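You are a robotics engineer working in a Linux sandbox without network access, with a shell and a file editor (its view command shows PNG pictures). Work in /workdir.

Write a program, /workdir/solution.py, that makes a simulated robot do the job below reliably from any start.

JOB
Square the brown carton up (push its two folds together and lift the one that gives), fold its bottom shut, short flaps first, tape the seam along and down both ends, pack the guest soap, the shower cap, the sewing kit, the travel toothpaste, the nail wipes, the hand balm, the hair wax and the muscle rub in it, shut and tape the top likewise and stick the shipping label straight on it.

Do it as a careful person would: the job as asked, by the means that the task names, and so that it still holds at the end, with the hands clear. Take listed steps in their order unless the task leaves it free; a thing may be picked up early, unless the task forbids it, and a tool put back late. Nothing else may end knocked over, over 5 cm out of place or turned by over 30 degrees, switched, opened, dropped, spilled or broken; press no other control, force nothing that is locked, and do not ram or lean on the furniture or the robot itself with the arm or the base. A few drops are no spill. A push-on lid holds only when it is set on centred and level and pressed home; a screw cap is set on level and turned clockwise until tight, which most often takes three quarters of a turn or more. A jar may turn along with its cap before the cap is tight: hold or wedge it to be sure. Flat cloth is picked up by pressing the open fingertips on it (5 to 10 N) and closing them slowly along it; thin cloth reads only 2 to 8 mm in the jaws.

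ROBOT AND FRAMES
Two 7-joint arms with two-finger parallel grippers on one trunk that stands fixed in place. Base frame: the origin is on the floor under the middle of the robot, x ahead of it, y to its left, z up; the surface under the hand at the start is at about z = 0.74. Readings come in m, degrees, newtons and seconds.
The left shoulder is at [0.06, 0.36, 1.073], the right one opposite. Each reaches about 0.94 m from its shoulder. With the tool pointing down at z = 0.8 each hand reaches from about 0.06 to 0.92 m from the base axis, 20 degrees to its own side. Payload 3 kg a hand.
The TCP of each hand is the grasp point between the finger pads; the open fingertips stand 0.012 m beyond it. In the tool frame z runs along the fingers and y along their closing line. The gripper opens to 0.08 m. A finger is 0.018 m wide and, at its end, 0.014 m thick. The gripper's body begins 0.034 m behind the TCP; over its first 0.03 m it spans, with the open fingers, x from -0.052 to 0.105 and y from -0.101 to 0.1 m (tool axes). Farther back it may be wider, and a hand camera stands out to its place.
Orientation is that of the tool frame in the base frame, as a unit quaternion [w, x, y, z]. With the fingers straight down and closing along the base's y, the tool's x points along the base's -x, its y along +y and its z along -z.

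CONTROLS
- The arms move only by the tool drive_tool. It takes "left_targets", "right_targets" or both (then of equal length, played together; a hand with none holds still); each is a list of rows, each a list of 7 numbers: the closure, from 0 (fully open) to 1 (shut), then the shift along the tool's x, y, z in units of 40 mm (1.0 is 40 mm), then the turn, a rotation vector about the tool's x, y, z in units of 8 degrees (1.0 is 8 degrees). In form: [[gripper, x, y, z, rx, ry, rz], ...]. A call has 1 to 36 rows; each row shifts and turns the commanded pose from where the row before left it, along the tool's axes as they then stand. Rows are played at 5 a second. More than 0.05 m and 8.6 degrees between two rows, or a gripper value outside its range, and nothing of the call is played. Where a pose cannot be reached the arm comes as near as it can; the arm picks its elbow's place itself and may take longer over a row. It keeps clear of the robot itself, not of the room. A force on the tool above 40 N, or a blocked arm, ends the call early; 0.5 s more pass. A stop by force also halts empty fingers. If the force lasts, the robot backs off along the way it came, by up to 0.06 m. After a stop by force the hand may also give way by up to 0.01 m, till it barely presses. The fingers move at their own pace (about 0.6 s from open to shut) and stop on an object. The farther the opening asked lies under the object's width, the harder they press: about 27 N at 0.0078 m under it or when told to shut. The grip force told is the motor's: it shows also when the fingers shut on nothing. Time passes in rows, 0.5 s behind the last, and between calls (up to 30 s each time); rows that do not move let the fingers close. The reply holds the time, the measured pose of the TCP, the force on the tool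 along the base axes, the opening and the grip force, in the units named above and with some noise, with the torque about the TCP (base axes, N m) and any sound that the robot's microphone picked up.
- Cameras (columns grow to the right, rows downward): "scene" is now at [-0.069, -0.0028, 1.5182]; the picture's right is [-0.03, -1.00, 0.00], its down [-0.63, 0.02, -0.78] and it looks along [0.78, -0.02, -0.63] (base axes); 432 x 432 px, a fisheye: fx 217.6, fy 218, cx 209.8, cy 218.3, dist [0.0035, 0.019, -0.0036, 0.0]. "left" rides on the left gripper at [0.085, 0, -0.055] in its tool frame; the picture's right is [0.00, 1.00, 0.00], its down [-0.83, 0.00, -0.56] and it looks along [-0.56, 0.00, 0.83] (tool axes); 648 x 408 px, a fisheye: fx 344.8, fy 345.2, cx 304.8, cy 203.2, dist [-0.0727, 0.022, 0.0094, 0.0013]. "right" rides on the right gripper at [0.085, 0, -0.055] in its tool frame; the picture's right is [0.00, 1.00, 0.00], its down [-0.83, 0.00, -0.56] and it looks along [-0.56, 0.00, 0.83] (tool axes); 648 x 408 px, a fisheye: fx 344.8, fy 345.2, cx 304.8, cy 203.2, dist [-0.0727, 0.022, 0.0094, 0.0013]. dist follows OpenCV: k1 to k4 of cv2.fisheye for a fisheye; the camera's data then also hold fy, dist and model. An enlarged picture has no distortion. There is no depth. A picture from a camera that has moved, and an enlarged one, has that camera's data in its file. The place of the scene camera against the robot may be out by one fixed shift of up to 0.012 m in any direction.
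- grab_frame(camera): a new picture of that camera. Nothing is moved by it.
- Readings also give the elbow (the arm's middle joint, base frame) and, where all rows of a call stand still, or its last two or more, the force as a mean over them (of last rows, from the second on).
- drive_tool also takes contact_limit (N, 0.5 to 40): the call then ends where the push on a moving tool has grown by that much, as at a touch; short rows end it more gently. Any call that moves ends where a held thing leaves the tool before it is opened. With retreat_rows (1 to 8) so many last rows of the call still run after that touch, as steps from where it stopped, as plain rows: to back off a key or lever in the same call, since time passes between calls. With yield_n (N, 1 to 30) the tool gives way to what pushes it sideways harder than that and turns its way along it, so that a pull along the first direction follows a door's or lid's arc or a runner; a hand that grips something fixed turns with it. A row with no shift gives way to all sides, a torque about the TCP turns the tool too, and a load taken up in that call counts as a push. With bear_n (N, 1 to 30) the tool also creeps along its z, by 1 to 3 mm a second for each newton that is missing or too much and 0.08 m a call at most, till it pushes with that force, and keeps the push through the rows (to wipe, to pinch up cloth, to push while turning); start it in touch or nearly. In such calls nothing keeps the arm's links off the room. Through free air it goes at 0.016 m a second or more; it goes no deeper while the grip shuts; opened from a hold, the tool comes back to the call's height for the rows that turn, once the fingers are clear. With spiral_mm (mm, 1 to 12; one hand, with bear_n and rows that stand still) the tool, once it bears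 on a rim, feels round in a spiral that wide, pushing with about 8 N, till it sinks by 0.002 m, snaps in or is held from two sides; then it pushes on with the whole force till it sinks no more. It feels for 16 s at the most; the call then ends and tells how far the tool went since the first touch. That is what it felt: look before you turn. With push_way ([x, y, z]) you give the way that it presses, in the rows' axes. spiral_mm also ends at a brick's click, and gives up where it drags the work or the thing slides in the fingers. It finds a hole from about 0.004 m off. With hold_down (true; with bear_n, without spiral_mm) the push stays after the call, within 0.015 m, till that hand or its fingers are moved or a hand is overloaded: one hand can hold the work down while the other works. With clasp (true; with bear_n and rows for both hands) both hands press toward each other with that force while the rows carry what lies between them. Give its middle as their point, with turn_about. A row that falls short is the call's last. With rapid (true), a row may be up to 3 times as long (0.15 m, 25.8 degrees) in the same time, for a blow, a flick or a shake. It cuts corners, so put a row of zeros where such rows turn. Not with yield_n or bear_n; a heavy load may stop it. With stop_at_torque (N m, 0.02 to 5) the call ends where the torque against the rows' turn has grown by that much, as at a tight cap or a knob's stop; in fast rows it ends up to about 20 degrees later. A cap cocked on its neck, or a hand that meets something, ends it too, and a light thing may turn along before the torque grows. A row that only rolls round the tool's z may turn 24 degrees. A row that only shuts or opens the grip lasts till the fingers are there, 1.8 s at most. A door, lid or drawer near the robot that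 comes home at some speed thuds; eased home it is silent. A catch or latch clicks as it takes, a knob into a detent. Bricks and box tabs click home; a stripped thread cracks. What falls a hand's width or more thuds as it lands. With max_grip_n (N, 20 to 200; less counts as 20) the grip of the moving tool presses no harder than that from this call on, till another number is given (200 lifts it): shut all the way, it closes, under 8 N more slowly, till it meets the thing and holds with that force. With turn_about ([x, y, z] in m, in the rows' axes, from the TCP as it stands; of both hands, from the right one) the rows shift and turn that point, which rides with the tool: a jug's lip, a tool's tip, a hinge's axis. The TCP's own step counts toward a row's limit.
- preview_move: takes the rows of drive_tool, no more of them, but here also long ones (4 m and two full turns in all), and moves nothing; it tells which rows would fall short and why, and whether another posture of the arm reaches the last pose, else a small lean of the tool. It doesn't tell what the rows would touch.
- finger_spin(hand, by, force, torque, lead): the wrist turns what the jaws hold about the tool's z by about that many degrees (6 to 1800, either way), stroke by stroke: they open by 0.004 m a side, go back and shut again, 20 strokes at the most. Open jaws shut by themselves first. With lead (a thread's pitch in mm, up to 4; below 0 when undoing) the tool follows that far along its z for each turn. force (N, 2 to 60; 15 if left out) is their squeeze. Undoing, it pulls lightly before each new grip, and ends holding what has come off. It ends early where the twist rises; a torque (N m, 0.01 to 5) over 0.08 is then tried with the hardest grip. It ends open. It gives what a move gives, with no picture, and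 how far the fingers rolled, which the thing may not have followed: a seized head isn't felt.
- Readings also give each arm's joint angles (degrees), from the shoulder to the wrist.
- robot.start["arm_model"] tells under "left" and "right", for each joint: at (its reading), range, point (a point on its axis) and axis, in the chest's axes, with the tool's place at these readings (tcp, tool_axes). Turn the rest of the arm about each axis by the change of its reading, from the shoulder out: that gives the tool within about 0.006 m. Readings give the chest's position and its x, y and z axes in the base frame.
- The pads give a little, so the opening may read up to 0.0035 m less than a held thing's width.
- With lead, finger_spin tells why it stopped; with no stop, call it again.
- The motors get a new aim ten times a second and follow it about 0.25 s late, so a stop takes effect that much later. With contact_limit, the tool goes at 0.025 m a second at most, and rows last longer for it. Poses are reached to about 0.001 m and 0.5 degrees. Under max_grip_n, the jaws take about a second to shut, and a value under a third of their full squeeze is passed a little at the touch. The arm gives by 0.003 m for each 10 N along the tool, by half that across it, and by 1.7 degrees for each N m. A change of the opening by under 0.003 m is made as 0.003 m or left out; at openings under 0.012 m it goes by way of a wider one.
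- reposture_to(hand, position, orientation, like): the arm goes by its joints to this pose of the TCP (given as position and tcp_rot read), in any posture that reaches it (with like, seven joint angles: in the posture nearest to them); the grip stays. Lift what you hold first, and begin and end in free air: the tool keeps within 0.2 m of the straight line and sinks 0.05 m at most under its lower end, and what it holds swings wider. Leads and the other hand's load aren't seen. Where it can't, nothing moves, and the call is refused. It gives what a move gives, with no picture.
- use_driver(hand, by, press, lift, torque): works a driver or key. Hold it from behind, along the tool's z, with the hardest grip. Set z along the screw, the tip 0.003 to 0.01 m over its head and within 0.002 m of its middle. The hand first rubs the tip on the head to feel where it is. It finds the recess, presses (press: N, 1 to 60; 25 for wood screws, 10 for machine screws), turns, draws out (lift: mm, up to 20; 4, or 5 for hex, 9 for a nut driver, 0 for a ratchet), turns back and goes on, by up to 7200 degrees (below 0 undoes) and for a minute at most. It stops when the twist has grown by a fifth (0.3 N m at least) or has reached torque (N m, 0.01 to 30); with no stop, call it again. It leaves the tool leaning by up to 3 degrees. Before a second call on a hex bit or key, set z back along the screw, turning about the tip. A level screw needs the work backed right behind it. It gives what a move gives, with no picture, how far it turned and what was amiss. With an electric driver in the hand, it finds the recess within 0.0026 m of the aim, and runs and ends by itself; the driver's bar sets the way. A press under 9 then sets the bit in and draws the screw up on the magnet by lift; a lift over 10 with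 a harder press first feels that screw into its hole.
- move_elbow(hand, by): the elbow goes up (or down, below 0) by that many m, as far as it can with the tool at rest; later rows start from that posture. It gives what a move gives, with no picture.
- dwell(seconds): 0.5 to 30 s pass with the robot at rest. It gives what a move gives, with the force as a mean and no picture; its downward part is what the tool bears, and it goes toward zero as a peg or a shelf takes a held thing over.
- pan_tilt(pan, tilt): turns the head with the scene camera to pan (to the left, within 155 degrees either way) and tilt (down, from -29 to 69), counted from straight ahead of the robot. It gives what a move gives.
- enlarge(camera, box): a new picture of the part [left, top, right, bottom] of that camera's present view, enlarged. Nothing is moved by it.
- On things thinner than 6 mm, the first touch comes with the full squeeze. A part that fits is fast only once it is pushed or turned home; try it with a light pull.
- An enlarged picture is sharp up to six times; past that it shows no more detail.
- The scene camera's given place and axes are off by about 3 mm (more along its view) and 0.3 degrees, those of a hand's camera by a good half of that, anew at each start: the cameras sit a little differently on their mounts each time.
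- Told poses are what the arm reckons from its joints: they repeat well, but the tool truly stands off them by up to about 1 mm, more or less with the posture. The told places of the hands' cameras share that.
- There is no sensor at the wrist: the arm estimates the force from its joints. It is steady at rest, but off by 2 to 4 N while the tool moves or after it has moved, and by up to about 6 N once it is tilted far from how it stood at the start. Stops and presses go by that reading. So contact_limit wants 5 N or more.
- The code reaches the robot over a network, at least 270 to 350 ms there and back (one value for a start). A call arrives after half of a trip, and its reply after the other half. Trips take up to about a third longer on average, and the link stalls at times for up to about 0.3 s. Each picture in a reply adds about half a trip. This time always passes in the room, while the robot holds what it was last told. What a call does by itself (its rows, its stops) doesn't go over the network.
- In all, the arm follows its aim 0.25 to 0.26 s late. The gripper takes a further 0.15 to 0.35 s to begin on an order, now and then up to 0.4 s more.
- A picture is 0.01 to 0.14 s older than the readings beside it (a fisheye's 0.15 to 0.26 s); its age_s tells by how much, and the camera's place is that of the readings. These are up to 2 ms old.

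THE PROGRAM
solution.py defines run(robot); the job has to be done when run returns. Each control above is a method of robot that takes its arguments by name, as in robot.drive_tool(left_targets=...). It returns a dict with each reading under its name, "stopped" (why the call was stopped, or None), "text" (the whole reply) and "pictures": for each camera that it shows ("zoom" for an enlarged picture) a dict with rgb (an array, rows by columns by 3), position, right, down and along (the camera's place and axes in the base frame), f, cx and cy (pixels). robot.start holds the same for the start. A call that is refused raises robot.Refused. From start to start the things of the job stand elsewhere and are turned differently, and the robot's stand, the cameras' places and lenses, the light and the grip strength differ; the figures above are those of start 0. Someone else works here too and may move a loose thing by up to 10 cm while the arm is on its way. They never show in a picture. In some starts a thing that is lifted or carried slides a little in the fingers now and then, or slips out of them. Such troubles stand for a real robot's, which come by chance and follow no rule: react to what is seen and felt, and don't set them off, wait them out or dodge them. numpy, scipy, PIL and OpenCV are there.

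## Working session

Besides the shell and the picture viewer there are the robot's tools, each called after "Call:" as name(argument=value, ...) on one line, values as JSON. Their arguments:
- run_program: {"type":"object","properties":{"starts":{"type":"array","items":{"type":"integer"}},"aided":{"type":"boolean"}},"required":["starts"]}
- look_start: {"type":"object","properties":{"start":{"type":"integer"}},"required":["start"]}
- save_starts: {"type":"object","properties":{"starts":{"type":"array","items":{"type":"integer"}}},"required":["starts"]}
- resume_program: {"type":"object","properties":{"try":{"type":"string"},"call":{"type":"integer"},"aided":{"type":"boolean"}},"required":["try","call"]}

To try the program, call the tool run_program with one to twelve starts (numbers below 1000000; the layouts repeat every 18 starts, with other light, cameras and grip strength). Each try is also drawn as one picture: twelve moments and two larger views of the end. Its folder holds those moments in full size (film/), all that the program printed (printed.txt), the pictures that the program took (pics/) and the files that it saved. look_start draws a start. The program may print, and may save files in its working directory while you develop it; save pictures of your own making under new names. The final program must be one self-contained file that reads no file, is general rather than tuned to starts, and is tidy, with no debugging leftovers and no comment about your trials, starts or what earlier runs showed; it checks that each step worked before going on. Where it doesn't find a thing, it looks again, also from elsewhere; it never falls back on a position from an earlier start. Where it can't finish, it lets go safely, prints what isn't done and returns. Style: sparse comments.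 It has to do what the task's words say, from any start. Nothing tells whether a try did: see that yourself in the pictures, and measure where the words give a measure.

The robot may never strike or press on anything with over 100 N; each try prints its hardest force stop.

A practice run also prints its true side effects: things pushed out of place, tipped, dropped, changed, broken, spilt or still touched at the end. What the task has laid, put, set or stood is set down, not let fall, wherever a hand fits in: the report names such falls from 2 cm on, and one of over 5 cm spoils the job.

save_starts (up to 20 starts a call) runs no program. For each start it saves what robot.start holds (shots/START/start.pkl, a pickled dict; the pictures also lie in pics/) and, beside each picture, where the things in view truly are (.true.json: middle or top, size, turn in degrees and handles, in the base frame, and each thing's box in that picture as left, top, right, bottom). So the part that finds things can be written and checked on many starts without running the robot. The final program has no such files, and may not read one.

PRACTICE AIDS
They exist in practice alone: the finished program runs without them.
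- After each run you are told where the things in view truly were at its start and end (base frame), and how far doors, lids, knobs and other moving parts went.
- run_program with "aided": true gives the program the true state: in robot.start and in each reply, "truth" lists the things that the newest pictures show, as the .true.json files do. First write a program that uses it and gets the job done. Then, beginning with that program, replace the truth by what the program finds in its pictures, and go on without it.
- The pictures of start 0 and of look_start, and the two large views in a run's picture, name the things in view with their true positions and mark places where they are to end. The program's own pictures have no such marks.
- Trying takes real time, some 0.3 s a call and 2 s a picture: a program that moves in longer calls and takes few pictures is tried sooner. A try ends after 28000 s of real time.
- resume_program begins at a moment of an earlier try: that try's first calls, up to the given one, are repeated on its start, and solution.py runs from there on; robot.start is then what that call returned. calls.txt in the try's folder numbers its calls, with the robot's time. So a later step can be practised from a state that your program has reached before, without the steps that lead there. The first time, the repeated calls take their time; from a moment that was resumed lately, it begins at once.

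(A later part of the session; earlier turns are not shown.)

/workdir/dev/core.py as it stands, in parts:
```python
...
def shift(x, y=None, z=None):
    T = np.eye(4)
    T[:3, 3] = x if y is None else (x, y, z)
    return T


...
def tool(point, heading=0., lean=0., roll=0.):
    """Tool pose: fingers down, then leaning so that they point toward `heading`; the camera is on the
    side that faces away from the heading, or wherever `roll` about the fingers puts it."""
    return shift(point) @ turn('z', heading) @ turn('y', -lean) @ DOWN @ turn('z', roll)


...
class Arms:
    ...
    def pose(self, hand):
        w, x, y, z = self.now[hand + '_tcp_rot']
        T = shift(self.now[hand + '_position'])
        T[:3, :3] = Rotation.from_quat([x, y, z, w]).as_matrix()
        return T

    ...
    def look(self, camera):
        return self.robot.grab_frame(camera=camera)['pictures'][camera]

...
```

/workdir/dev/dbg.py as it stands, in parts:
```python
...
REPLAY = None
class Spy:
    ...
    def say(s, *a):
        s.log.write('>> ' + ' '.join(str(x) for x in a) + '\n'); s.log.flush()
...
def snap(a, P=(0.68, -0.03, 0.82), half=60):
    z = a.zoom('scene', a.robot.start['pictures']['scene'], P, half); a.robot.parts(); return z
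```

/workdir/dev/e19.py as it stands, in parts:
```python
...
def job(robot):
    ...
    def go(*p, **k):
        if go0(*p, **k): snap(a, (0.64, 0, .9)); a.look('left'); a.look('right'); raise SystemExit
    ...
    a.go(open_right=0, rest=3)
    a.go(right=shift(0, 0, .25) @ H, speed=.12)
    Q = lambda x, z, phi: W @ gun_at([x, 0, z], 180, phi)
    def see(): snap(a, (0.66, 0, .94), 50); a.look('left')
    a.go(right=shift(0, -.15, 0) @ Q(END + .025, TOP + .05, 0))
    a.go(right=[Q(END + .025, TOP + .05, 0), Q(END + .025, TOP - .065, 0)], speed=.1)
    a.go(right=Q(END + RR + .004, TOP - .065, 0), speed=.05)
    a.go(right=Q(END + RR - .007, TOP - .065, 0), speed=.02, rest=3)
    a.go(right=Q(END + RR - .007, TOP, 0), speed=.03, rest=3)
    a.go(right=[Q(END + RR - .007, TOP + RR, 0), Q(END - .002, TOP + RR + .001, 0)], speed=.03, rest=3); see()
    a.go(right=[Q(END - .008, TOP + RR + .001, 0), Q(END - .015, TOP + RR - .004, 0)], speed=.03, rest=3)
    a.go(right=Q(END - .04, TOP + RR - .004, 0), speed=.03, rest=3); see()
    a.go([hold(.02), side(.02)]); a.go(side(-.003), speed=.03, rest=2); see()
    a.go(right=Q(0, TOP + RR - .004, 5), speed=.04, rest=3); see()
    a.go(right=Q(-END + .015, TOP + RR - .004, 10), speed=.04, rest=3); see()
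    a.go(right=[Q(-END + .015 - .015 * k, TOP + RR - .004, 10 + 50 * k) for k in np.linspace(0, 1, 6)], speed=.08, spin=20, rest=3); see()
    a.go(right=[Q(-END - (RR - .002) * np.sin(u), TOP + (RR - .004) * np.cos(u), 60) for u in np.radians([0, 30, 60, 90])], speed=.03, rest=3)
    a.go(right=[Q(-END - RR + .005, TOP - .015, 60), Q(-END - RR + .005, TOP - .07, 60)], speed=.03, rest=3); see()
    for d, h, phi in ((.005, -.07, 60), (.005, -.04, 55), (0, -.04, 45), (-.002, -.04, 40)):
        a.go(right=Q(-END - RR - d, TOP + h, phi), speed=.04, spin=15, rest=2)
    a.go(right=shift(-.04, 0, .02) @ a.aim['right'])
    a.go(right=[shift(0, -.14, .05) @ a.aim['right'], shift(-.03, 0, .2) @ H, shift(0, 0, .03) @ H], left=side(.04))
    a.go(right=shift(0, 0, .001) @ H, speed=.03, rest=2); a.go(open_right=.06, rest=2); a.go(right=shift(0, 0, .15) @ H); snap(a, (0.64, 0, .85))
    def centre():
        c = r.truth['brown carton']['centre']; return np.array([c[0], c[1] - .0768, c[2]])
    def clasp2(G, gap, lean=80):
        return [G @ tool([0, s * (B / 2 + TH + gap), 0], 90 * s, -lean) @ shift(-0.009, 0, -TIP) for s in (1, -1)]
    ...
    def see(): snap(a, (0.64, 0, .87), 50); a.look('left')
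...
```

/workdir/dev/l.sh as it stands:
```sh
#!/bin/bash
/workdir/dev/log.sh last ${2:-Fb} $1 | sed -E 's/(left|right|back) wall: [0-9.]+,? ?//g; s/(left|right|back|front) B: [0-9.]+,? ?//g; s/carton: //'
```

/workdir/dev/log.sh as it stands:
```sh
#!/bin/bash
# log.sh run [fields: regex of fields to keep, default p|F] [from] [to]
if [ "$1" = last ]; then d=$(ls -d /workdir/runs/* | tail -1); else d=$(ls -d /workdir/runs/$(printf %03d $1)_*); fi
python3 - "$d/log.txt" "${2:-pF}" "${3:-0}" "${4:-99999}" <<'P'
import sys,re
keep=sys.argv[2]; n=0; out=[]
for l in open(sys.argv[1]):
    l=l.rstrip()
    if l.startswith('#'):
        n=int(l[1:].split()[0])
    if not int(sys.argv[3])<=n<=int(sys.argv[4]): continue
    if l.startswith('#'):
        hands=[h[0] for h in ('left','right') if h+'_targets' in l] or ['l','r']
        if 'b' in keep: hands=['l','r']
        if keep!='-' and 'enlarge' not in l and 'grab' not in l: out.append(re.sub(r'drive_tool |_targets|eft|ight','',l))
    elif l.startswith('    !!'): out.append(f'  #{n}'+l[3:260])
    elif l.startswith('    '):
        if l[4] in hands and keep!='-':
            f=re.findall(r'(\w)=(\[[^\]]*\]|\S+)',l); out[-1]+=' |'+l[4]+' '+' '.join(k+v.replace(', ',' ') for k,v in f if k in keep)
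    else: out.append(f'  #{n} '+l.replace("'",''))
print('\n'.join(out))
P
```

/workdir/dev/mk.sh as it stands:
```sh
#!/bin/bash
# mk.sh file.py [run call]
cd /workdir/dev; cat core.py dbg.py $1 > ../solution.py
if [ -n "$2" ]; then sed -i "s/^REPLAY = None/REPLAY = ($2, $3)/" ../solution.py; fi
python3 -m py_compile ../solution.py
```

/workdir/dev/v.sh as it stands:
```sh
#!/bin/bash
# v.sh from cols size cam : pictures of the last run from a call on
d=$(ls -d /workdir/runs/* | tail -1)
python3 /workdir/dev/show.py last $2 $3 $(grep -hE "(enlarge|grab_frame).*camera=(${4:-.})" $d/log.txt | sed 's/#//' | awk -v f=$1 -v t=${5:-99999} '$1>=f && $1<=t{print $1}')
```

Call:
resume_program(try="039_start35", call=236, aided=true)

```text
start 35: the program ran to its end; ended at 470 s after 10 calls; force stops 0; side effects: none; picture: runs/040_start35/film.png
truly, at the start (base frame, m): brown carton middle [0.705, 0.035, 0.742], turned -90.0 degrees; guest soap middle [0.786, 0.293, 0.753], turned 46.0 degrees; brown carton inside top [0.66, 0.035, 0.818], turned -90.0 degrees; shower cap middle [0.806, 0.185, 0.752], turned -95.0 degrees; sewing kit middle [0.642, 0.292, 0.751], turned -176.0 degrees; travel toothpaste middle [0.894, 0.299, 0.753], turned -99.0 degrees; nail wipes middle [0.886, 0.202, 0.755], turned 52.0 degrees; hand balm middle [0.763, 0.405, 0.758], turned -5.0 degrees; hair wax middle [0.552, 0.387, 0.758], turned 160.0 degrees; muscle rub middle [0.693, 0.42, 0.758], turned 9.0 degrees; shipping label middle [0.795, -0.455, 0.815], turned -90.0 degrees; brown carton back wall middle [0.705, -0.115, 0.751], turned to 178.0 degrees (shut 90.0, open 0.0); brown carton back bottom flap middle [0.616, -0.115, 0.751], turned to 0.0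 degrees (shut 90.0, open 0.0); brown carton back top flap middle [0.794, -0.115, 0.751], turned to 0.0 degrees (shut 90.0, open 0.0); red tape gun middle [0.719, -0.321, 0.769], turned 2.0 degrees; brown carton front bottom flap middle [0.616, 0.035, 0.742], turned to 0.0 degrees (shut 90.0, open 0.0)
truly, at the end (base frame, m): brown carton middle [0.652, 0.09, 0.792], turned 1.0 degrees; guest soap middle [0.786, 0.293, 0.753], turned 46.0 degrees; shower cap middle [0.806, 0.185, 0.752], turned -95.0 degrees; sewing kit middle [0.642, 0.292, 0.751], turned -176.0 degrees; travel toothpaste middle [0.894, 0.299, 0.753], turned -99.0 degrees; nail wipes middle [0.886, 0.202, 0.755], turned 52.0 degrees; hand balm middle [0.763, 0.405, 0.758], turned -5.0 degrees; hair wax middle [0.552, 0.387, 0.758], turned 160.0 degrees; muscle rub middle [0.693, 0.42, 0.758], turned 9.0 degrees; shipping label middle [0.795, -0.455, 0.815], turned -90.0 degrees; brown carton right top flap middle [0.73, 0.013, 0.839], turned to 90.0 degrees (shut 90.0, open 0.0); brown carton front top flap middle [0.653, 0.052, 0.843], turned to 90.3 degrees (shut 90.0, open 0.0); brown carton back top flap middle [0.661, -0.025, 0.843], turned to 90.2 degrees (shut 90.0, open 0.0); brown carton right wall middle [0.769, 0.016, 0.792], turned to 87.6 degrees (shut 90.0, open 0.0); brown carton left top flap middle [0.583, 0.013, 0.839], turned to 90.0 degrees (shut 90.0, open 0.0); brown carton back wall middle [0.661, -0.063, 0.792], turned to 92.4 degrees (shut 90.0, open 0.0)
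truly, parts that move: brown carton back wall turns from 90 (shut) to 0 (open) degrees: 178 at the start, 92.4 to 178 on the way, 92.4 at the end; brown carton back bottom flap turns from 90 (shut) to 0 (open) degrees: 0 at the start, 0 to 90 on the way, 90 at the end; brown carton back top flap turns from 90 (shut) to 0 (open) degrees: 0 at the start, -77.6 to 90.3 on the way, 90.2 at the end; brown carton front bottom flap turns from 90 (shut) to 0 (open) degrees: 0 at the start, 0 to 90.2 on the way, 90.1 at the end; brown carton right top flap turns from 90 (shut) to 0 (open) degrees: 64.5 at the start, 64.5 to 96.1 on the way, 90 at the end; brown carton left top flap turns from 90 (shut) to 0 (open) degrees: 68.1 at the start, 68.1 to 96.8 on the way, 90 at the end; brown carton left wall turns from 90 (shut) to 0 (open) degrees: 87.5 at the start, 87.5 to 87.6 on the way, 87.6 at the end; brown carton right wall turns from 90 (shut) to 0 (open) degrees: 87.5 at the start, 87.5 to 87.6 on the way, 87.6 at the end
```

```bash
cd /workdir/dev; ./l.sh 237 F; ./v.sh 237 2 640
```

```text
#237 t=457.1 l=13 r=13 |l F[0.0 2.2 0.7] |r F[-0.3 -1.4 -1.4]
  #238 >> {front T: 90.3, back T: 90.2} {([0.652, 0.09, 0.792], 1.0, 90)}
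  #239 >> {front T: 90.3, back T: 90.2} {([0.652, 0.09, 0.792], 1.0, 90)}
#240 t=461.1 l=10 |l F[-0.6 3.6 -1.3]
#242 t=466.9 l=21 |l F[-0.4 2.7 1.6]
#243 t=468.3 l=9 |l F[0.0 1.5 -0.9]
  #243 !! left hand out of reach, approached as far as the arm can: row 2 (row 2: joint 7 at its end (1 is at the shoulder); short by 0.006 m and 7.0 degrees)
  #244 >> {right T: 90.0, front T: 90.3, back T: 90.2, left T: 90.0} {([0.652, 0.09, 0.792], 1.0, 90)}
6
```

View /tmp/a.png

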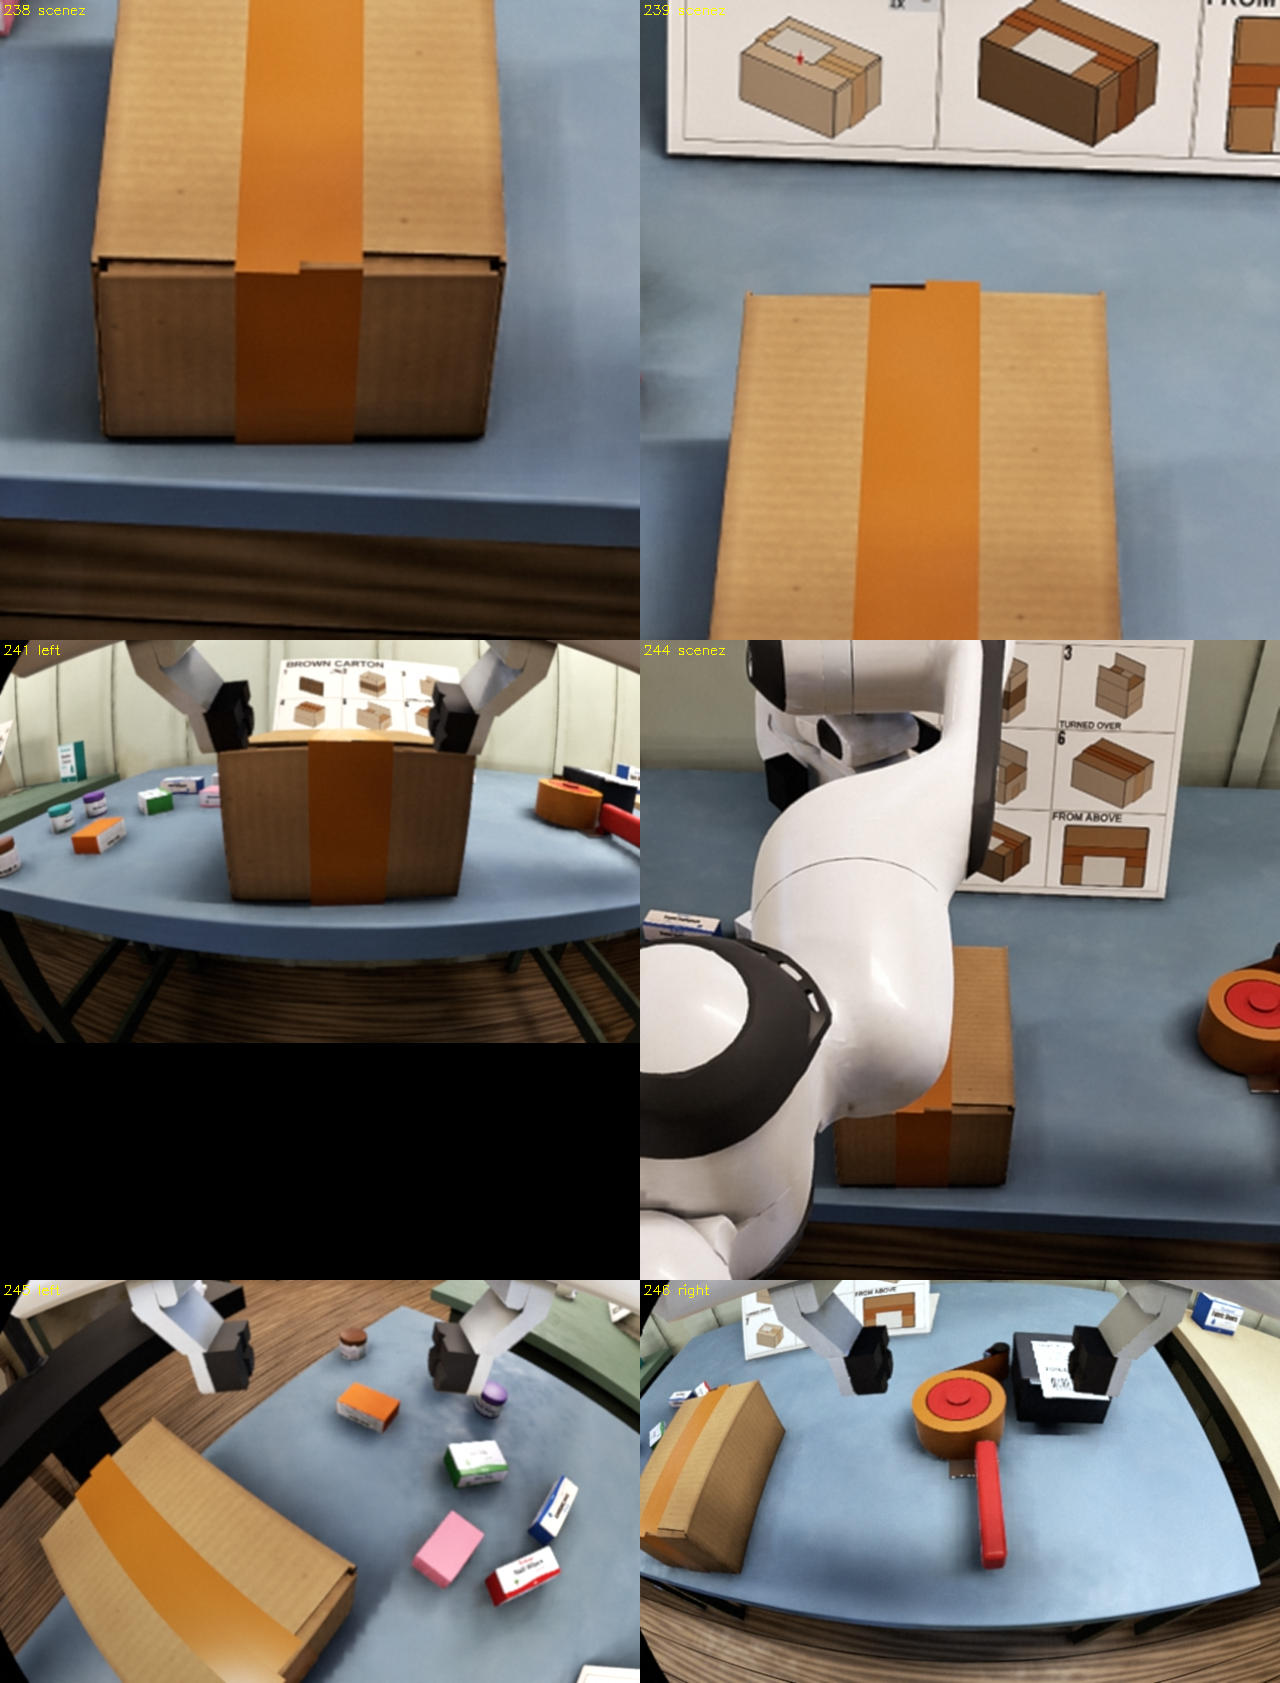

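```bash
cd /workdir/dev; python3 - <<'E'
s=open('e19.py').read()
i=s.rindex("    a.go(right=Q(END + RR - .007, TOP, 0), speed=.03, rest=3)\n")
s=s[:i]+s[i:].replace("    a.go(right=Q(END + RR - .007, TOP, 0), speed=.03, rest=3)\n","    for h in np.arange(-.065, .001, .0065): a.go(right=Q(END + RR - .009, TOP + h, 0), speed=.03); r.say(round(h, 4))\n").replace("; see()","").replace("    a.go(right=[Q(-END - RR + .005, TOP - .015, 60), Q(-END - RR + .005, TOP - .07, 60)], speed=.03, rest=3)\n","    for h in np.arange(-.015, -.071, -.0055): a.go(right=Q(-END - RR + .003, TOP + h, 60), speed=.03); r.say(round(h, 4))\n")
open('e21.py','w').write(s)
E
./mk.sh e21.py 39 200
```

```text
(no output)
```

Call:
resume_program(try="039_start35", call=200, aided=true)

```text
start 35: the program ran to its end; ended at 459 s after 40 calls; force stops 1, the hardest at 40 N; side effects: parcel front top is still touched; parcel gun is still touched; picture: runs/041_start35/film.png
truly, at the start (base frame, m): brown carton middle [0.705, 0.035, 0.742], turned -90.0 degrees; guest soap middle [0.786, 0.293, 0.753], turned 46.0 degrees; brown carton inside top [0.66, 0.035, 0.818], turned -90.0 degrees; shower cap middle [0.806, 0.185, 0.752], turned -95.0 degrees; sewing kit middle [0.642, 0.292, 0.751], turned -176.0 degrees; travel toothpaste middle [0.894, 0.299, 0.753], turned -99.0 degrees; nail wipes middle [0.886, 0.202, 0.755], turned 52.0 degrees; hand balm middle [0.763, 0.405, 0.758], turned -5.0 degrees; hair wax middle [0.552, 0.387, 0.758], turned 160.0 degrees; muscle rub middle [0.693, 0.42, 0.758], turned 9.0 degrees; shipping label middle [0.795, -0.455, 0.815], turned -90.0 degrees; brown carton back wall middle [0.705, -0.115, 0.751], turned to 178.0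 degrees (shut 90.0, open 0.0); brown carton back bottom flap middle [0.616, -0.115, 0.751], turned to 0.0 degrees (shut 90.0, open 0.0); brown carton back top flap middle [0.794, -0.115, 0.751], turned to 0.0 degrees (shut 90.0, open 0.0); red tape gun middle [0.719, -0.321, 0.769], turned 2.0 degrees; brown carton front bottom flap middle [0.616, 0.035, 0.742], turned to 0.0 degrees (shut 90.0, open 0.0)
truly, at the end (base frame, m): brown carton middle [0.755, 0.073, 0.793], turned -17.0 degrees; guest soap middle [0.786, 0.293, 0.753], turned 46.0 degrees; brown carton inside top [0.732, 0.0, 0.748], turned -17.0 degrees; shower cap middle [0.806, 0.185, 0.752], turned -95.0 degrees; sewing kit middle [0.642, 0.292, 0.751], turned -176.0 degrees; travel toothpaste middle [0.894, 0.299, 0.753], turned -99.0 degrees; nail wipes middle [0.886, 0.202, 0.755], turned 52.0 degrees; hand balm middle [0.763, 0.405, 0.758], turned -5.0 degrees; hair wax middle [0.552, 0.387, 0.758], turned 160.0 degrees; muscle rub middle [0.693, 0.42, 0.758], turned 9.0 degrees; red tape gun middle [0.705, -0.356, 0.769], turned 9.0 degrees; brown carton left top flap middle [0.665, 0.022, 0.84], turned to 88.4 degrees (shut 90.0, open 0.0); brown carton front top flap middle [0.748, 0.051, 0.873], turned to 37.7 degrees (shut 90.0, open 0.0); brown carton left wall middle [0.628, 0.032, 0.792], turned to 87.5 degrees (shut 90.0, open 0.0); brown carton back top flap middle [0.722, -0.056, 0.875], turned to 32.5 degrees (shut 90.0, open 0.0); brown carton front bottom flap middle [0.744, 0.037, 0.742], turned to 89.9 degrees (shut 90.0, open 0.0)
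truly, parts that move: brown carton back wall turns from 90 (shut) to 0 (open) degrees: 178 at the start, 92.5 to 178 on the way, 92.5 at the end; brown carton back bottom flap turns from 90 (shut) to 0 (open) degrees: 0 at the start, 0 to 90 on the way, 90 at the end; brown carton back top flap turns from 90 (shut) to 0 (open) degrees: 0 at the start, -77.6 to 90.3 on the way, 32.5 at the end; brown carton front bottom flap turns from 90 (shut) to 0 (open) degrees: 0 at the start, 0 to 90.2 on the way, 89.9 at the end; brown carton right top flap turns from 90 (shut) to 0 (open) degrees: 64.5 at the start, 64.5 to 96.1 on the way, 90 at the end; brown carton left top flap turns from 90 (shut) to 0 (open) degrees: 68.1 at the start, 68.1 to 96.8 on the way, 88.4 at the end; brown carton left wall turns from 90 (shut) to 0 (open) degrees: 87.5 at the start, 87.5 to 87.5 on the way, 87.5 at the end; brown carton right wall turns from 90 (shut) to 0 (open) degrees: 87.5 at the start, 87.5 to 87.5 on the way, 87.5 at the end
```

```bash
cd /workdir/dev; ./l.sh 200 F | tr '\n' ' ' | sed 's/t=[0-9.]* //g'
```

```text
#200 r=6 |r F[7.1 0.5 -3.9]   #200 !! heard: rip #201 r=1 |r F[1.9 1.1 -1.1]   #201 >> -0.065 #202 r=2 |r F[0.2 0.3 -1.7]   #202 >> -0.0585 #203 r=2 |r F[1.1 0.4 -0.9]   #203 >> -0.052 #204 r=2 |r F[0.4 0.3 -0.8]   #204 >> -0.0455 #205 r=2 |r F[0.6 1.0 -0.9]   #205 >> -0.039 #206 r=2 |r F[0.3 0.6 -0.5]   #206 >> -0.0325 #207 r=2 |r F[-0.9 1.1 -0.4]   #207 >> -0.026 #208 r=2 |r F[-0.9 -0.6 -0.6]   #208 >> -0.0195 #209 r=2 |r F[-0.4 -0.4 -0.3]   #209 >> -0.013 #210 r=2 |r F[0.8 0.4 0.6]   #210 >> -0.0065 #211 r=2 |r F[0.5 1.3 -0.2]   #211 >> -0.0 #212 r=8 |r F[0.6 -0.1 0.4] #213 r=6 |r F[1.6 -1.0 0.6] #214 r=8 |r F[1.0 -0.8 0.9] #215 l=13 |l F[-1.4 2.6 0.6] #216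 l=6 |l F[-1.5 2.7 5.6] #217 r=15 |r F[1.2 -0.3 0.6] #218 r=18 |r F[1.5 -0.1 0.8] #219 r=19 |r F[1.3 -1.7 1.9] #220 r=6 |r F[2.5 -1.0 2.0] #221 r=3 |r F[0.7 -1.3 3.2]   #221 >> -0.015 #222 r=1 |r F[0.6 -1.1 3.0]   #222 >> -0.0205 #223 r=1 |r F[0.5 -1.1 2.3]   #223 >> -0.026 #224 r=1 |r F[0.8 -1.2 2.0]   #224 >> -0.0315 #225 r=1 |r F[0.9 -1.0 1.4]   #225 >> -0.037 #226 r=1 |r F[1.1 -1.5 1.2]   #226 >> -0.0425 #227 r=1 |r F[0.1 -2.1 0.9]   #227 >> -0.048 #228 r=1 |r F[1.5 -1.7 1.6]   #228 >> -0.0535 #229 r=1 |r F[0.9 -0.9 2.5]   #229 >> -0.059 #230 r=1 |r F[0.7 0.3 3.6]   #230 >> -0.0645 #231 r=1 |r F[0.2 0.1 3.5]   #231 >> -0.07 #232 r=4 |r F[1.4 0.2 2.4] #233 r=8 |r F[-1.6 -1.7 0.0] #234 r=7 |r F[0.4 -0.3 1.1] #235 r=5 |r F[-0.6 1.1 0.7] #236 r=2 |r F[1.0 -0.9 1.0] #237 l=23 r=23 |l F[0.5 1.6 -0.3] |r F[-1.5 -0.9 5.3]   #237 !! stopped in row 23 (right hand): the force on the tool passed its limit at 40 N (the readings are from after the stop); the commanded pose is now the measured one   #238 >> {left T: 88.4, front T: 37.7, back T: 32.5, } {([0.755, 0.073, 0.793], -17.0, 90)} 
```

```bash
cd /workdir/runs; ls 041_start35 041_start35/film; sed -n '160,204p' 041_start35/calls.txt | cut -c1-150; ../dev/log.sh 41 pwF,b 200 202; grep -c "REPLAY DIFFERS" 041_start35/log.txt
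```

```text
041_start35:
calls.txt
film
film.png
log.txt
p
pics
printed.txt
rec.pkl
solution.py

041_start35/film:
00_314s.png
01_334s.png
02_334s.png
03_354s.png
04_376s.png
05_376s.png
06_396s.png
07_396s.png
08_419s.png
09_441s.png
10_441s.png
11_459s.png
160 310.0 s drive_tool
161 310.3 s enlarge
162 312.6 s drive_tool
163 313.9 s drive_tool
164 314.2 s enlarge
165 316.8 s drive_tool
166 322.4 s drive_tool
167 323.8 s drive_tool
168 325.7 s drive_tool
169 326.1 s enlarge
170 329.4 s drive_tool
171 329.9 s enlarge
172 333.5 s drive_tool
173 333.9 s enlarge
174 336.4 s drive_tool
175 336.7 s enlarge
176 339.9 s drive_tool
177 340.4 s enlarge
178 343.1 s drive_tool
179 343.4 s enlarge
180 347.3 s drive_tool
181 347.7 s enlarge
182 350.4 s drive_tool
183 350.7 s enlarge
184 354.5 s drive_tool
185 356.1 s drive_tool
186 356.4 s enlarge
187 359.4 s drive_tool
188 359.8 s enlarge
189 361.6 s drive_tool
190 362.0 s enlarge
191 363.7 s drive_tool
192 364.0 s enlarge
193 368.3 s drive_tool
194 371.0 s drive_tool
195 373.1 s drive_tool
196 375.6 s drive_tool
197 379.6 s drive_tool
198 383.4 s drive_tool
199 384.6 s drive_tool
200 386.7 s drive_tool
201 388.5 s drive_tool
202 389.9 s drive_tool
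203 391.3 s drive_tool
204 392.6 s drive_tool
#200 t=386.9 r=6 |l p[0.5659 0.0054 0.8589] F[-1.8 7.4 16.8] w0.0578 |r p[0.8109 0.0028 0.9623] F[7.1 0.5 -3.9] w0.0219
  #200 !! heard: rip
#201 t=388.5 r=1 |l p[0.566 0.0047 0.8624] F[-0.1 3.8 7.3] w0.0578 |r p[0.8066 0.0032 0.902] F[1.9 1.1 -1.1] w0.0
  #201 >> -0.065
#202 t=389.9 r=2 |l p[0.566 0.0047 0.8624] F[-0.4 4.2 7.6] w0.0578 |r p[0.8069 0.0035 0.9084] F[0.2 0.3 -1.7] w0.0
  #202 >> -0.0585
2
```

View /workdir/runs/041_start35/film.png

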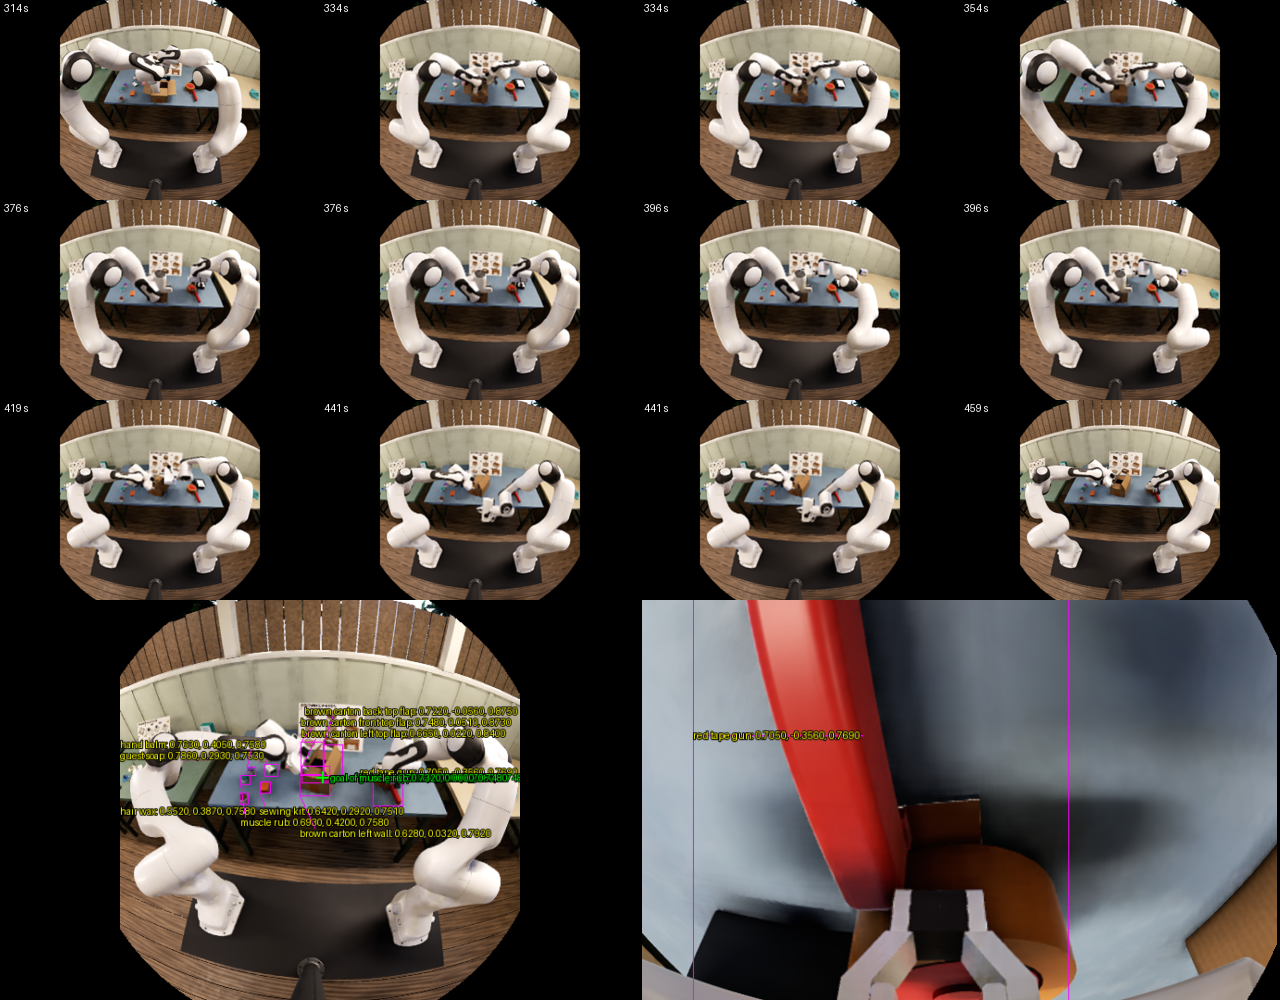

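```bash
cd /workdir/runs; grep -B1 -A3 "REPLAY DIFFERS" 041_start35/log.txt | cut -c1-200; grep -c "REPLAY DIFFERS" 039_start35/log.txt 040_start35/log.txt; sed -n '164,200p' 039_start35/calls.txt | awk '{printf "%s:%s ", $1,$2}'; cd 041_start35/film; python3 -c "
import cv2,numpy as np
cv2.imwrite('/tmp/a.png',np.hstack([cv2.resize(cv2.imread(f)[60:260,90:360],None,fx=2,fy=2) for f in ('03_354s.png','04_376s.png','06_396s.png')]))"
```

```text
    r p=[0.6787, -0.3584, 1.0204] z=[-0.01, -0.0, -1.0] F=[-0.3, 0.7, -6.0] M=[-0.04, 0.37, 0.08] w=0.0219 g=35.6 q=[19.9, 16.1, -21.4, 106.1, 6.7, 59.6, -7.1]
>> REPLAY DIFFERS at 82
#82 t=152.1 drive_tool right_targets=16
    l p=[0.5485, 0.0045, 0.9328] z=[0.35, 0.0, -0.94] F=[-2.3, 2.0, 18.6] M=[-0.03, 0.12, -0.06] w=0.049 g=0.0 q=[53.0, 15.5, -16.5, 126.4, -19.9, 23.8, 55.2]
    r p=[0.8274, -0.1461, 1.1513] z=[0.0, 1.0, 0.01] F=[0.9, -0.9, -3.2] M=[-0.16, 0.24, 0.34] w=0.0219 g=35.0 q=[-3.4, 49.2, 7.3, 59.2, 85.6, 86.8, 71.8]
--
    r p=[0.8275, 0.0059, 1.0364] z=[0.0, 1.0, 0.01] F=[1.1, 0.0, -3.2] M=[0.12, 0.32, 0.51] w=0.0219 g=35.0 q=[9.0, 63.1, 8.8, 50.2, 88.3, 75.0, 66.4]
>> REPLAY DIFFERS at 84
#84 t=157.3 drive_tool right_targets=1
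    l p=[0.5485, 0.0046, 0.9328] z=[0.35, 0.0, -0.94] F=[-1.4, 2.9, 18.8] M=[-0.01, 0.2, -0.08] w=0.0492 g=0.0 q=[53.0, 15.5, -16.5, 126.4, -19.9, 23.8, 55.2]
    r p=[0.803, 0.0052, 1.0357] z=[0.0, 1.0, 0.0] F=[0.4, -0.1, -2.9] M=[-0.11, 0.34, 0.31] w=0.0219 g=35.7 q=[7.8, 55.7, 9.9, 62.8, 89.5, 74.3, 61.0]
039_start35/log.txt:2
040_start35/log.txt:2
164:314.2 165:316.8 166:322.4 167:323.8 168:325.7 169:326.1 170:329.4 171:329.9 172:333.5 173:333.9 174:336.4 175:336.7 176:339.9 177:340.4 178:343.1 179:343.4 180:347.3 181:347.7 182:350.4 183:350.7 184:354.5 185:356.1 186:356.4 187:359.4 188:359.8 189:361.6 190:362.0 191:363.7 192:364.0 193:368.3 194:371.0 195:373.1 196:375.5 197:379.7 198:383.6 199:384.8 200:386.9 
```

View /tmp/a.png

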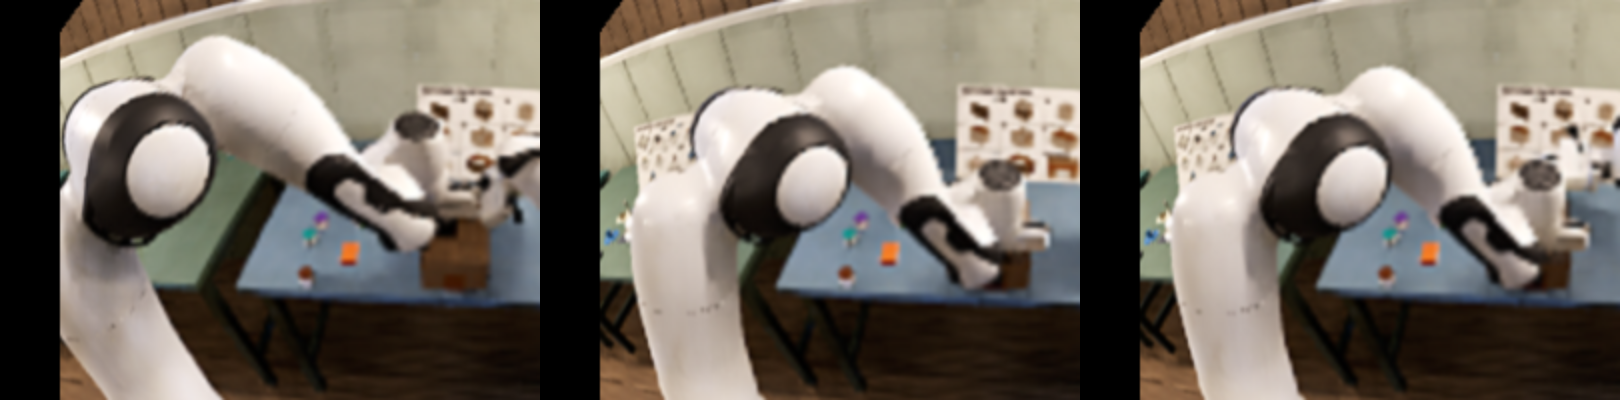

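```bash
cd /workdir/dev; ./mk.sh e21.py 39 199
```

```text
(no output)
```

Call:
resume_program(try="039_start35", call=199, aided=true)

```text
start 35: the program ran to its end; ended at 463 s after 41 calls; force stops 0; side effects: none; picture: runs/042_start35/film.png
truly, at the start (base frame, m): brown carton middle [0.705, 0.035, 0.742], turned -90.0 degrees; guest soap middle [0.786, 0.293, 0.753], turned 46.0 degrees; brown carton inside top [0.66, 0.035, 0.818], turned -90.0 degrees; shower cap middle [0.806, 0.185, 0.752], turned -95.0 degrees; sewing kit middle [0.642, 0.292, 0.751], turned -176.0 degrees; travel toothpaste middle [0.894, 0.299, 0.753], turned -99.0 degrees; nail wipes middle [0.886, 0.202, 0.755], turned 52.0 degrees; hand balm middle [0.763, 0.405, 0.758], turned -5.0 degrees; hair wax middle [0.552, 0.387, 0.758], turned 160.0 degrees; muscle rub middle [0.693, 0.42, 0.758], turned 9.0 degrees; shipping label middle [0.795, -0.455, 0.815], turned -90.0 degrees; brown carton back wall middle [0.705, -0.115, 0.751], turned to 178.0 degrees (shut 90.0, open 0.0); brown carton back bottom flap middle [0.616, -0.115, 0.751], turned to 0.0 degrees (shut 90.0, open 0.0); brown carton back top flap middle [0.794, -0.115, 0.751], turned to 0.0 degrees (shut 90.0, open 0.0); red tape gun middle [0.719, -0.321, 0.769], turned 2.0 degrees; brown carton front bottom flap middle [0.616, 0.035, 0.742], turned to 0.0 degrees (shut 90.0, open 0.0)
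truly, at the end (base frame, m): brown carton middle [0.652, 0.09, 0.792], turned 1.0 degrees; guest soap middle [0.786, 0.293, 0.753], turned 46.0 degrees; brown carton inside top [0.653, 0.013, 0.748], turned 1.0 degrees; sewing kit middle [0.642, 0.292, 0.751], turned -176.0 degrees; travel toothpaste middle [0.894, 0.299, 0.753], turned -99.0 degrees; nail wipes middle [0.886, 0.202, 0.755], turned 52.0 degrees; hand balm middle [0.763, 0.405, 0.758], turned -5.0 degrees; hair wax middle [0.552, 0.387, 0.758], turned 160.0 degrees; muscle rub middle [0.693, 0.42, 0.758], turned 9.0 degrees; shipping label middle [0.795, -0.455, 0.815], turned -90.0 degrees; brown carton front top flap middle [0.652, 0.052, 0.843], turned to 90.3 degrees (shut 90.0, open 0.0); brown carton right top flap middle [0.73, 0.013, 0.839], turned to 90.0 degrees (shut 90.0, open 0.0); brown carton back top flap middle [0.66, -0.026, 0.843], turned to 90.1 degrees (shut 90.0, open 0.0); brown carton left top flap middle [0.582, 0.013, 0.839], turned to 90.0 degrees (shut 90.0, open 0.0); brown carton front bottom flap middle [0.652, 0.052, 0.742], turned to 90.1 degrees (shut 90.0, open 0.0); brown carton right wall middle [0.768, 0.015, 0.792], turned to 87.5 degrees (shut 90.0, open 0.0)
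truly, parts that move: brown carton back wall turns from 90 (shut) to 0 (open) degrees: 178 at the start, 92.5 to 178 on the way, 92.5 at the end; brown carton back bottom flap turns from 90 (shut) to 0 (open) degrees: 0 at the start, 0 to 90 on the way, 90 at the end; brown carton back top flap turns from 90 (shut) to 0 (open) degrees: 0 at the start, -77.6 to 90.3 on the way, 90.1 at the end; brown carton front bottom flap turns from 90 (shut) to 0 (open) degrees: 0 at the start, 0 to 90.2 on the way, 90.1 at the end; brown carton right top flap turns from 90 (shut) to 0 (open) degrees: 64.5 at the start, 64.5 to 96.1 on the way, 90 at the end; brown carton left top flap turns from 90 (shut) to 0 (open) degrees: 68.1 at the start, 68.1 to 96.8 on the way, 90 at the end; brown carton left wall turns from 90 (shut) to 0 (open) degrees: 87.5 at the start, 87.5 to 87.5 on the way, 87.5 at the end; brown carton right wall turns from 90 (shut) to 0 (open) degrees: 87.5 at the start, 87.5 to 87.5 on the way, 87.5 at the end
```

```bash
cd /workdir/dev; ./l.sh 200 F | tr '\n' ' ' | sed 's/t=[0-9.]* //g; s/r=[0-9]* |r //g'
```

```text
#200 F[8.8 0.1 -3.6]   #200 !! heard: rip #201 F[9.1 0.3 -3.6]   #201 >> -0.065 #202 F[6.0 0.0 -4.9]   #202 !! heard: rip   #202 >> -0.0585 #203 F[6.0 -0.4 -4.5]   #203 >> -0.052 #204 F[5.2 0.0 -4.8]   #204 !! heard: snap, rip   #204 >> -0.0455 #205 F[5.3 0.8 -4.6]   #205 >> -0.039 #206 F[4.8 0.5 -4.2]   #206 !! heard: rip   #206 >> -0.0325 #207 F[3.9 0.7 -4.4]   #207 >> -0.026 #208 F[3.7 -0.6 -4.6]   #208 >> -0.0195 #209 F[4.0 0.1 -4.6]   #209 !! heard: rip   #209 >> -0.013 #210 F[4.8 0.3 -4.7]   #210 >> -0.0065 #211 F[4.4 1.1 -3.1]   #211 >> -0.0 #212 F[0.5 0.0 -1.3] #213 F[2.2 -0.5 8.9]   #213 !! heard: rip #214 F[2.8 0.7 11.1]   #214 !! heard: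 rip #215 l=13 |l F[-0.7 0.2 -1.0] #216 l=6 |l F[-5.3 1.5 23.8] #217 F[2.1 1.1 10.6]   #217 !! heard: rip, rip #218 F[2.1 -0.6 12.6]   #218 !! heard: rip, rip, rip #219 F[1.8 -0.9 2.7]   #219 !! heard: rip #220 F[-0.1 -1.3 -2.8] #221 F[-1.4 -1.4 -1.9]   #221 >> -0.015 #222 F[-2.7 -0.4 -3.0]   #222 >> -0.0205 #223 F[-2.1 0.2 -2.7]   #223 !! heard: rip   #223 >> -0.026 #224 F[-2.4 -0.2 -2.7]   #224 >> -0.0315 #225 F[-2.6 -0.7 -2.7]   #225 >> -0.037 #226 F[-3.0 1.0 -1.6]   #226 !! heard: rip   #226 >> -0.0425 #227 F[-2.2 0.5 -0.7]   #227 >> -0.048 #228 F[-2.3 0.2 -0.6]   #228 >> -0.0535 #229 F[-3.9 -0.5 -0.3]   #229 !! heard: snap, rip   #229 >> -0.059 #230 F[-3.0 -0.1 -1.1]   #230 >> -0.0645 #231 F[-2.8 -0.3 -1.3]   #231 >> -0.07 #232 F[1.2 -0.7 -2.0] #233 F[-1.6 -1.4 -5.6] #234 F[-2.8 -0.8 -3.7] #235 F[-6.3 -1.0 -0.8]   #235 !! heard: snap #236 F[0.0 -0.6 -3.1] #237 l=23 r=23 |l F[-0.1 -0.1 -0.6] |r F[0.8 -0.5 -2.6] #238 F[0.7 -1.8 1.0] #239 F[1.9 -1.5 1.8] #240 F[1.5 -0.7 -0.1] 
```

```bash
cd /workdir
cd dev; cp e19.py e22.py; cat >> e22.py <<'E'
    Lb = shift(.795, -.455, .815)
    pinch = lambda back, up=0., b=32: Lb @ tool([-.057 + .012, 0, up], 0, 90 - b, -90) @ shift(0, 0, -back)
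    r.say(pinch(0)[:3, :3].T, r.truth['shipping label'])
    def lab(half=22): snap(a, a.aim['right'][:3, 3] + [.03, 0, 0], half); a.look('right')
    a.go(tool([.55, .35, 1.0]), pinch(.06, .05), open_right=.03); lab(30)
    a.go(right=pinch(.04), speed=.1); a.go(right=pinch(0), speed=.04); lab()
    a.go(open_right=0, rest=4); lab()
    a.go(right=shift(-.03, 0, .005) @ pinch(0), speed=.03); lab()
    a.go(right=shift(-.08, 0, .03) @ pinch(0), speed=.05); lab()
    a.go(right=shift(-.08, 0, .12) @ pinch(0), speed=.08); lab(30); r.say(r.truth['shipping label'])
E
./mk.sh e22.py 39 236
```

```text
(no output)
```

Call:
resume_program(try="039_start35", call=236, aided=true)

```text
start 35: the program ran to its end; ended at 478 s after 19 calls; force stops 0; side effects: parcel label is still touched; picture: runs/043_start35/film.png
truly, at the start (base frame, m): brown carton middle [0.705, 0.035, 0.742], turned -90.0 degrees; guest soap middle [0.786, 0.293, 0.753], turned 46.0 degrees; brown carton inside top [0.66, 0.035, 0.818], turned -90.0 degrees; shower cap middle [0.806, 0.185, 0.752], turned -95.0 degrees; sewing kit middle [0.642, 0.292, 0.751], turned -176.0 degrees; travel toothpaste middle [0.894, 0.299, 0.753], turned -99.0 degrees; nail wipes middle [0.886, 0.202, 0.755], turned 52.0 degrees; hand balm middle [0.763, 0.405, 0.758], turned -5.0 degrees; hair wax middle [0.552, 0.387, 0.758], turned 160.0 degrees; muscle rub middle [0.693, 0.42, 0.758], turned 9.0 degrees; shipping label middle [0.795, -0.455, 0.815], turned -90.0 degrees; brown carton back wall middle [0.705, -0.115, 0.751], turned to 178.0 degrees (shut 90.0, open 0.0); brown carton back bottom flap middle [0.616, -0.115, 0.751], turned to 0.0 degrees (shut 90.0, open 0.0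); brown carton back top flap middle [0.794, -0.115, 0.751], turned to 0.0 degrees (shut 90.0, open 0.0); red tape gun middle [0.719, -0.321, 0.769], turned 2.0 degrees; brown carton front bottom flap middle [0.616, 0.035, 0.742], turned to 0.0 degrees (shut 90.0, open 0.0)
truly, at the end (base frame, m): brown carton middle [0.652, 0.09, 0.792], turned 1.0 degrees; guest soap middle [0.786, 0.293, 0.753], turned 46.0 degrees; shower cap middle [0.806, 0.185, 0.752], turned -95.0 degrees; sewing kit middle [0.642, 0.292, 0.751], turned -176.0 degrees; travel toothpaste middle [0.894, 0.299, 0.753], turned -99.0 degrees; nail wipes middle [0.886, 0.202, 0.755], turned 52.0 degrees; hand balm middle [0.763, 0.405, 0.758], turned -5.0 degrees; hair wax middle [0.552, 0.387, 0.758], turned 160.0 degrees; muscle rub middle [0.693, 0.42, 0.758], turned 9.0 degrees; shipping label middle [0.704, -0.456, 0.899], turned -90.0 degrees; label feeder middle [0.82, -0.455, 0.777], turned -90.0 degrees; red tape gun middle [0.723, -0.335, 0.769], turned 3.0 degrees; brown carton front top flap middle [0.653, 0.052, 0.843], turned to 90.3 degrees (shut 90.0, open 0.0); brown carton left wall middle [0.545, 0.011, 0.792], turned to 87.6 degrees (shut 90.0, open 0.0); brown carton front bottom flap middle [0.653, 0.052, 0.742], turned to 90.1 degrees (shut 90.0, open 0.0); brown carton back wall middle [0.661, -0.063, 0.792], turned to 92.4 degrees (shut 90.0, open 0.0)
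truly, parts that move: brown carton back wall turns from 90 (shut) to 0 (open) degrees: 178 at the start, 92.4 to 178 on the way, 92.4 at the end; brown carton back bottom flap turns from 90 (shut) to 0 (open) degrees: 0 at the start, 0 to 0 on the way, 0 at the end; brown carton back top flap turns from 90 (shut) to 0 (open) degrees: 0 at the start, 0 to 90.2 on the way, 90.2 at the end; brown carton front bottom flap turns from 90 (shut) to 0 (open) degrees: 0 at the start, 0 to 90.1 on the way, 90.1 at the end; brown carton front top flap turns from 90 (shut) to 0 (open) degrees: 90.3 at the start, 90.3 to 90.3 on the way, 90.3 at the end; brown carton right wall turns from 90 (shut) to 0 (open) degrees: 87.6 at the start, 87.6 to 87.6 on the way, 87.6 at the end; brown carton left wall turns from 90 (shut) to 0 (open) degrees: 87.6 at the start, 87.6 to 87.6 on the way, 87.6 at the end
```

```bash
cd /workdir/dev; ./l.sh 236 pFwq; ./v.sh 237 4 420
```

```text
  #236 >> [[-0.     -1.     -0.    ]
  #236  [-0.5299  0.     -0.848 ]
  #236  [ 0.848   0.     -0.5299]] {name: shipping label, centre: [0.795, -0.455, 0.815], size: [0.076, 0.114, 0.0], yaw: -90.0, tilt: 0, foot_top_z: [0.814, 0.816]}
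#237 t=457.1 l=13 r=13 |l p[0.551 0.3475 0.9993] F[-1.0 1.8 1.4] w0.0578 q[-104.8 14.8 107.4 134.7 -18.0 51.1 15.2] |r p[0.7005 -0.4548 0.8921] F[-1.2 0.1 0.3] w0.0298 q[-68.1 47.6 57.2 114.8 -163.4 18.4 31.2]
  #238 >> {front T: 90.3, } {([0.652, 0.09, 0.792], 1.0, 90)}
#240 t=460.0 r=4 |r p[0.7179 -0.4536 0.8322] F[-1.6 1.1 2.2] w0.0298 q[-70.0 65.2 59.2 110.4 -163.2 23.6 15.8]
#241 t=462.1 r=6 |r p[0.7518 -0.4538 0.8103] F[-0.3 0.1 1.3] w0.0298 q[-64.1 69.8 56.7 101.4 -162.7 21.7 14.2]
  #242 >> {front T: 90.3, back T: 90.2} {([0.652, 0.09, 0.792], 1.0, 90)}
#244 t=465.6 r=5 |r p[0.7539 -0.453 0.82] F[3.4 0.0 21.7] w0.0061 q[-65.0 70.0 58.0 101.9 -164.4 22.4 14.9]
  #245 >> {front T: 90.3, back T: 90.2, } {([0.652, 0.09, 0.792], 1.0, 90)}
#247 t=468.9 r=6 |r p[0.7221 -0.4533 0.8157] F[-1.7 -0.4 1.8] w0.0004 q[-70.9 70.7 60.2 109.0 -163.8 24.9 11.2]
  #248 >> {front T: 90.3, back T: 90.2, } {([0.652, 0.09, 0.792], 1.0, 90)}
#250 t=472.2 r=6 |r p[0.6724 -0.4535 0.8408] F[0.0 -0.9 -0.1] w0.0004 q[-80.4 67.1 64.2 120.9 -163.5 27.5 10.4]
  #251 >> {front T: 90.3, back T: 90.2, } {([0.652, 0.09, 0.792], 1.0, 90)}
#253 t=476.3 r=6 |r p[0.672 -0.4543 0.9301] F[0.8 1.7 0.2] w0.0004 q[-84.2 54.9 70.8 123.6 -150.9 22.3 8.7]
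  #254 >> {front T: 90.3, back T: 90.2} {([0.652, 0.09, 0.792], 1.0, 90)}
  #255 >> {name: shipping label, centre: [0.704, -0.456, 0.899], size: [0.076, 0.114, 0.0], yaw: -90.0, tilt: 45, foot_top_z: [0.861, 0.937]}
12
```

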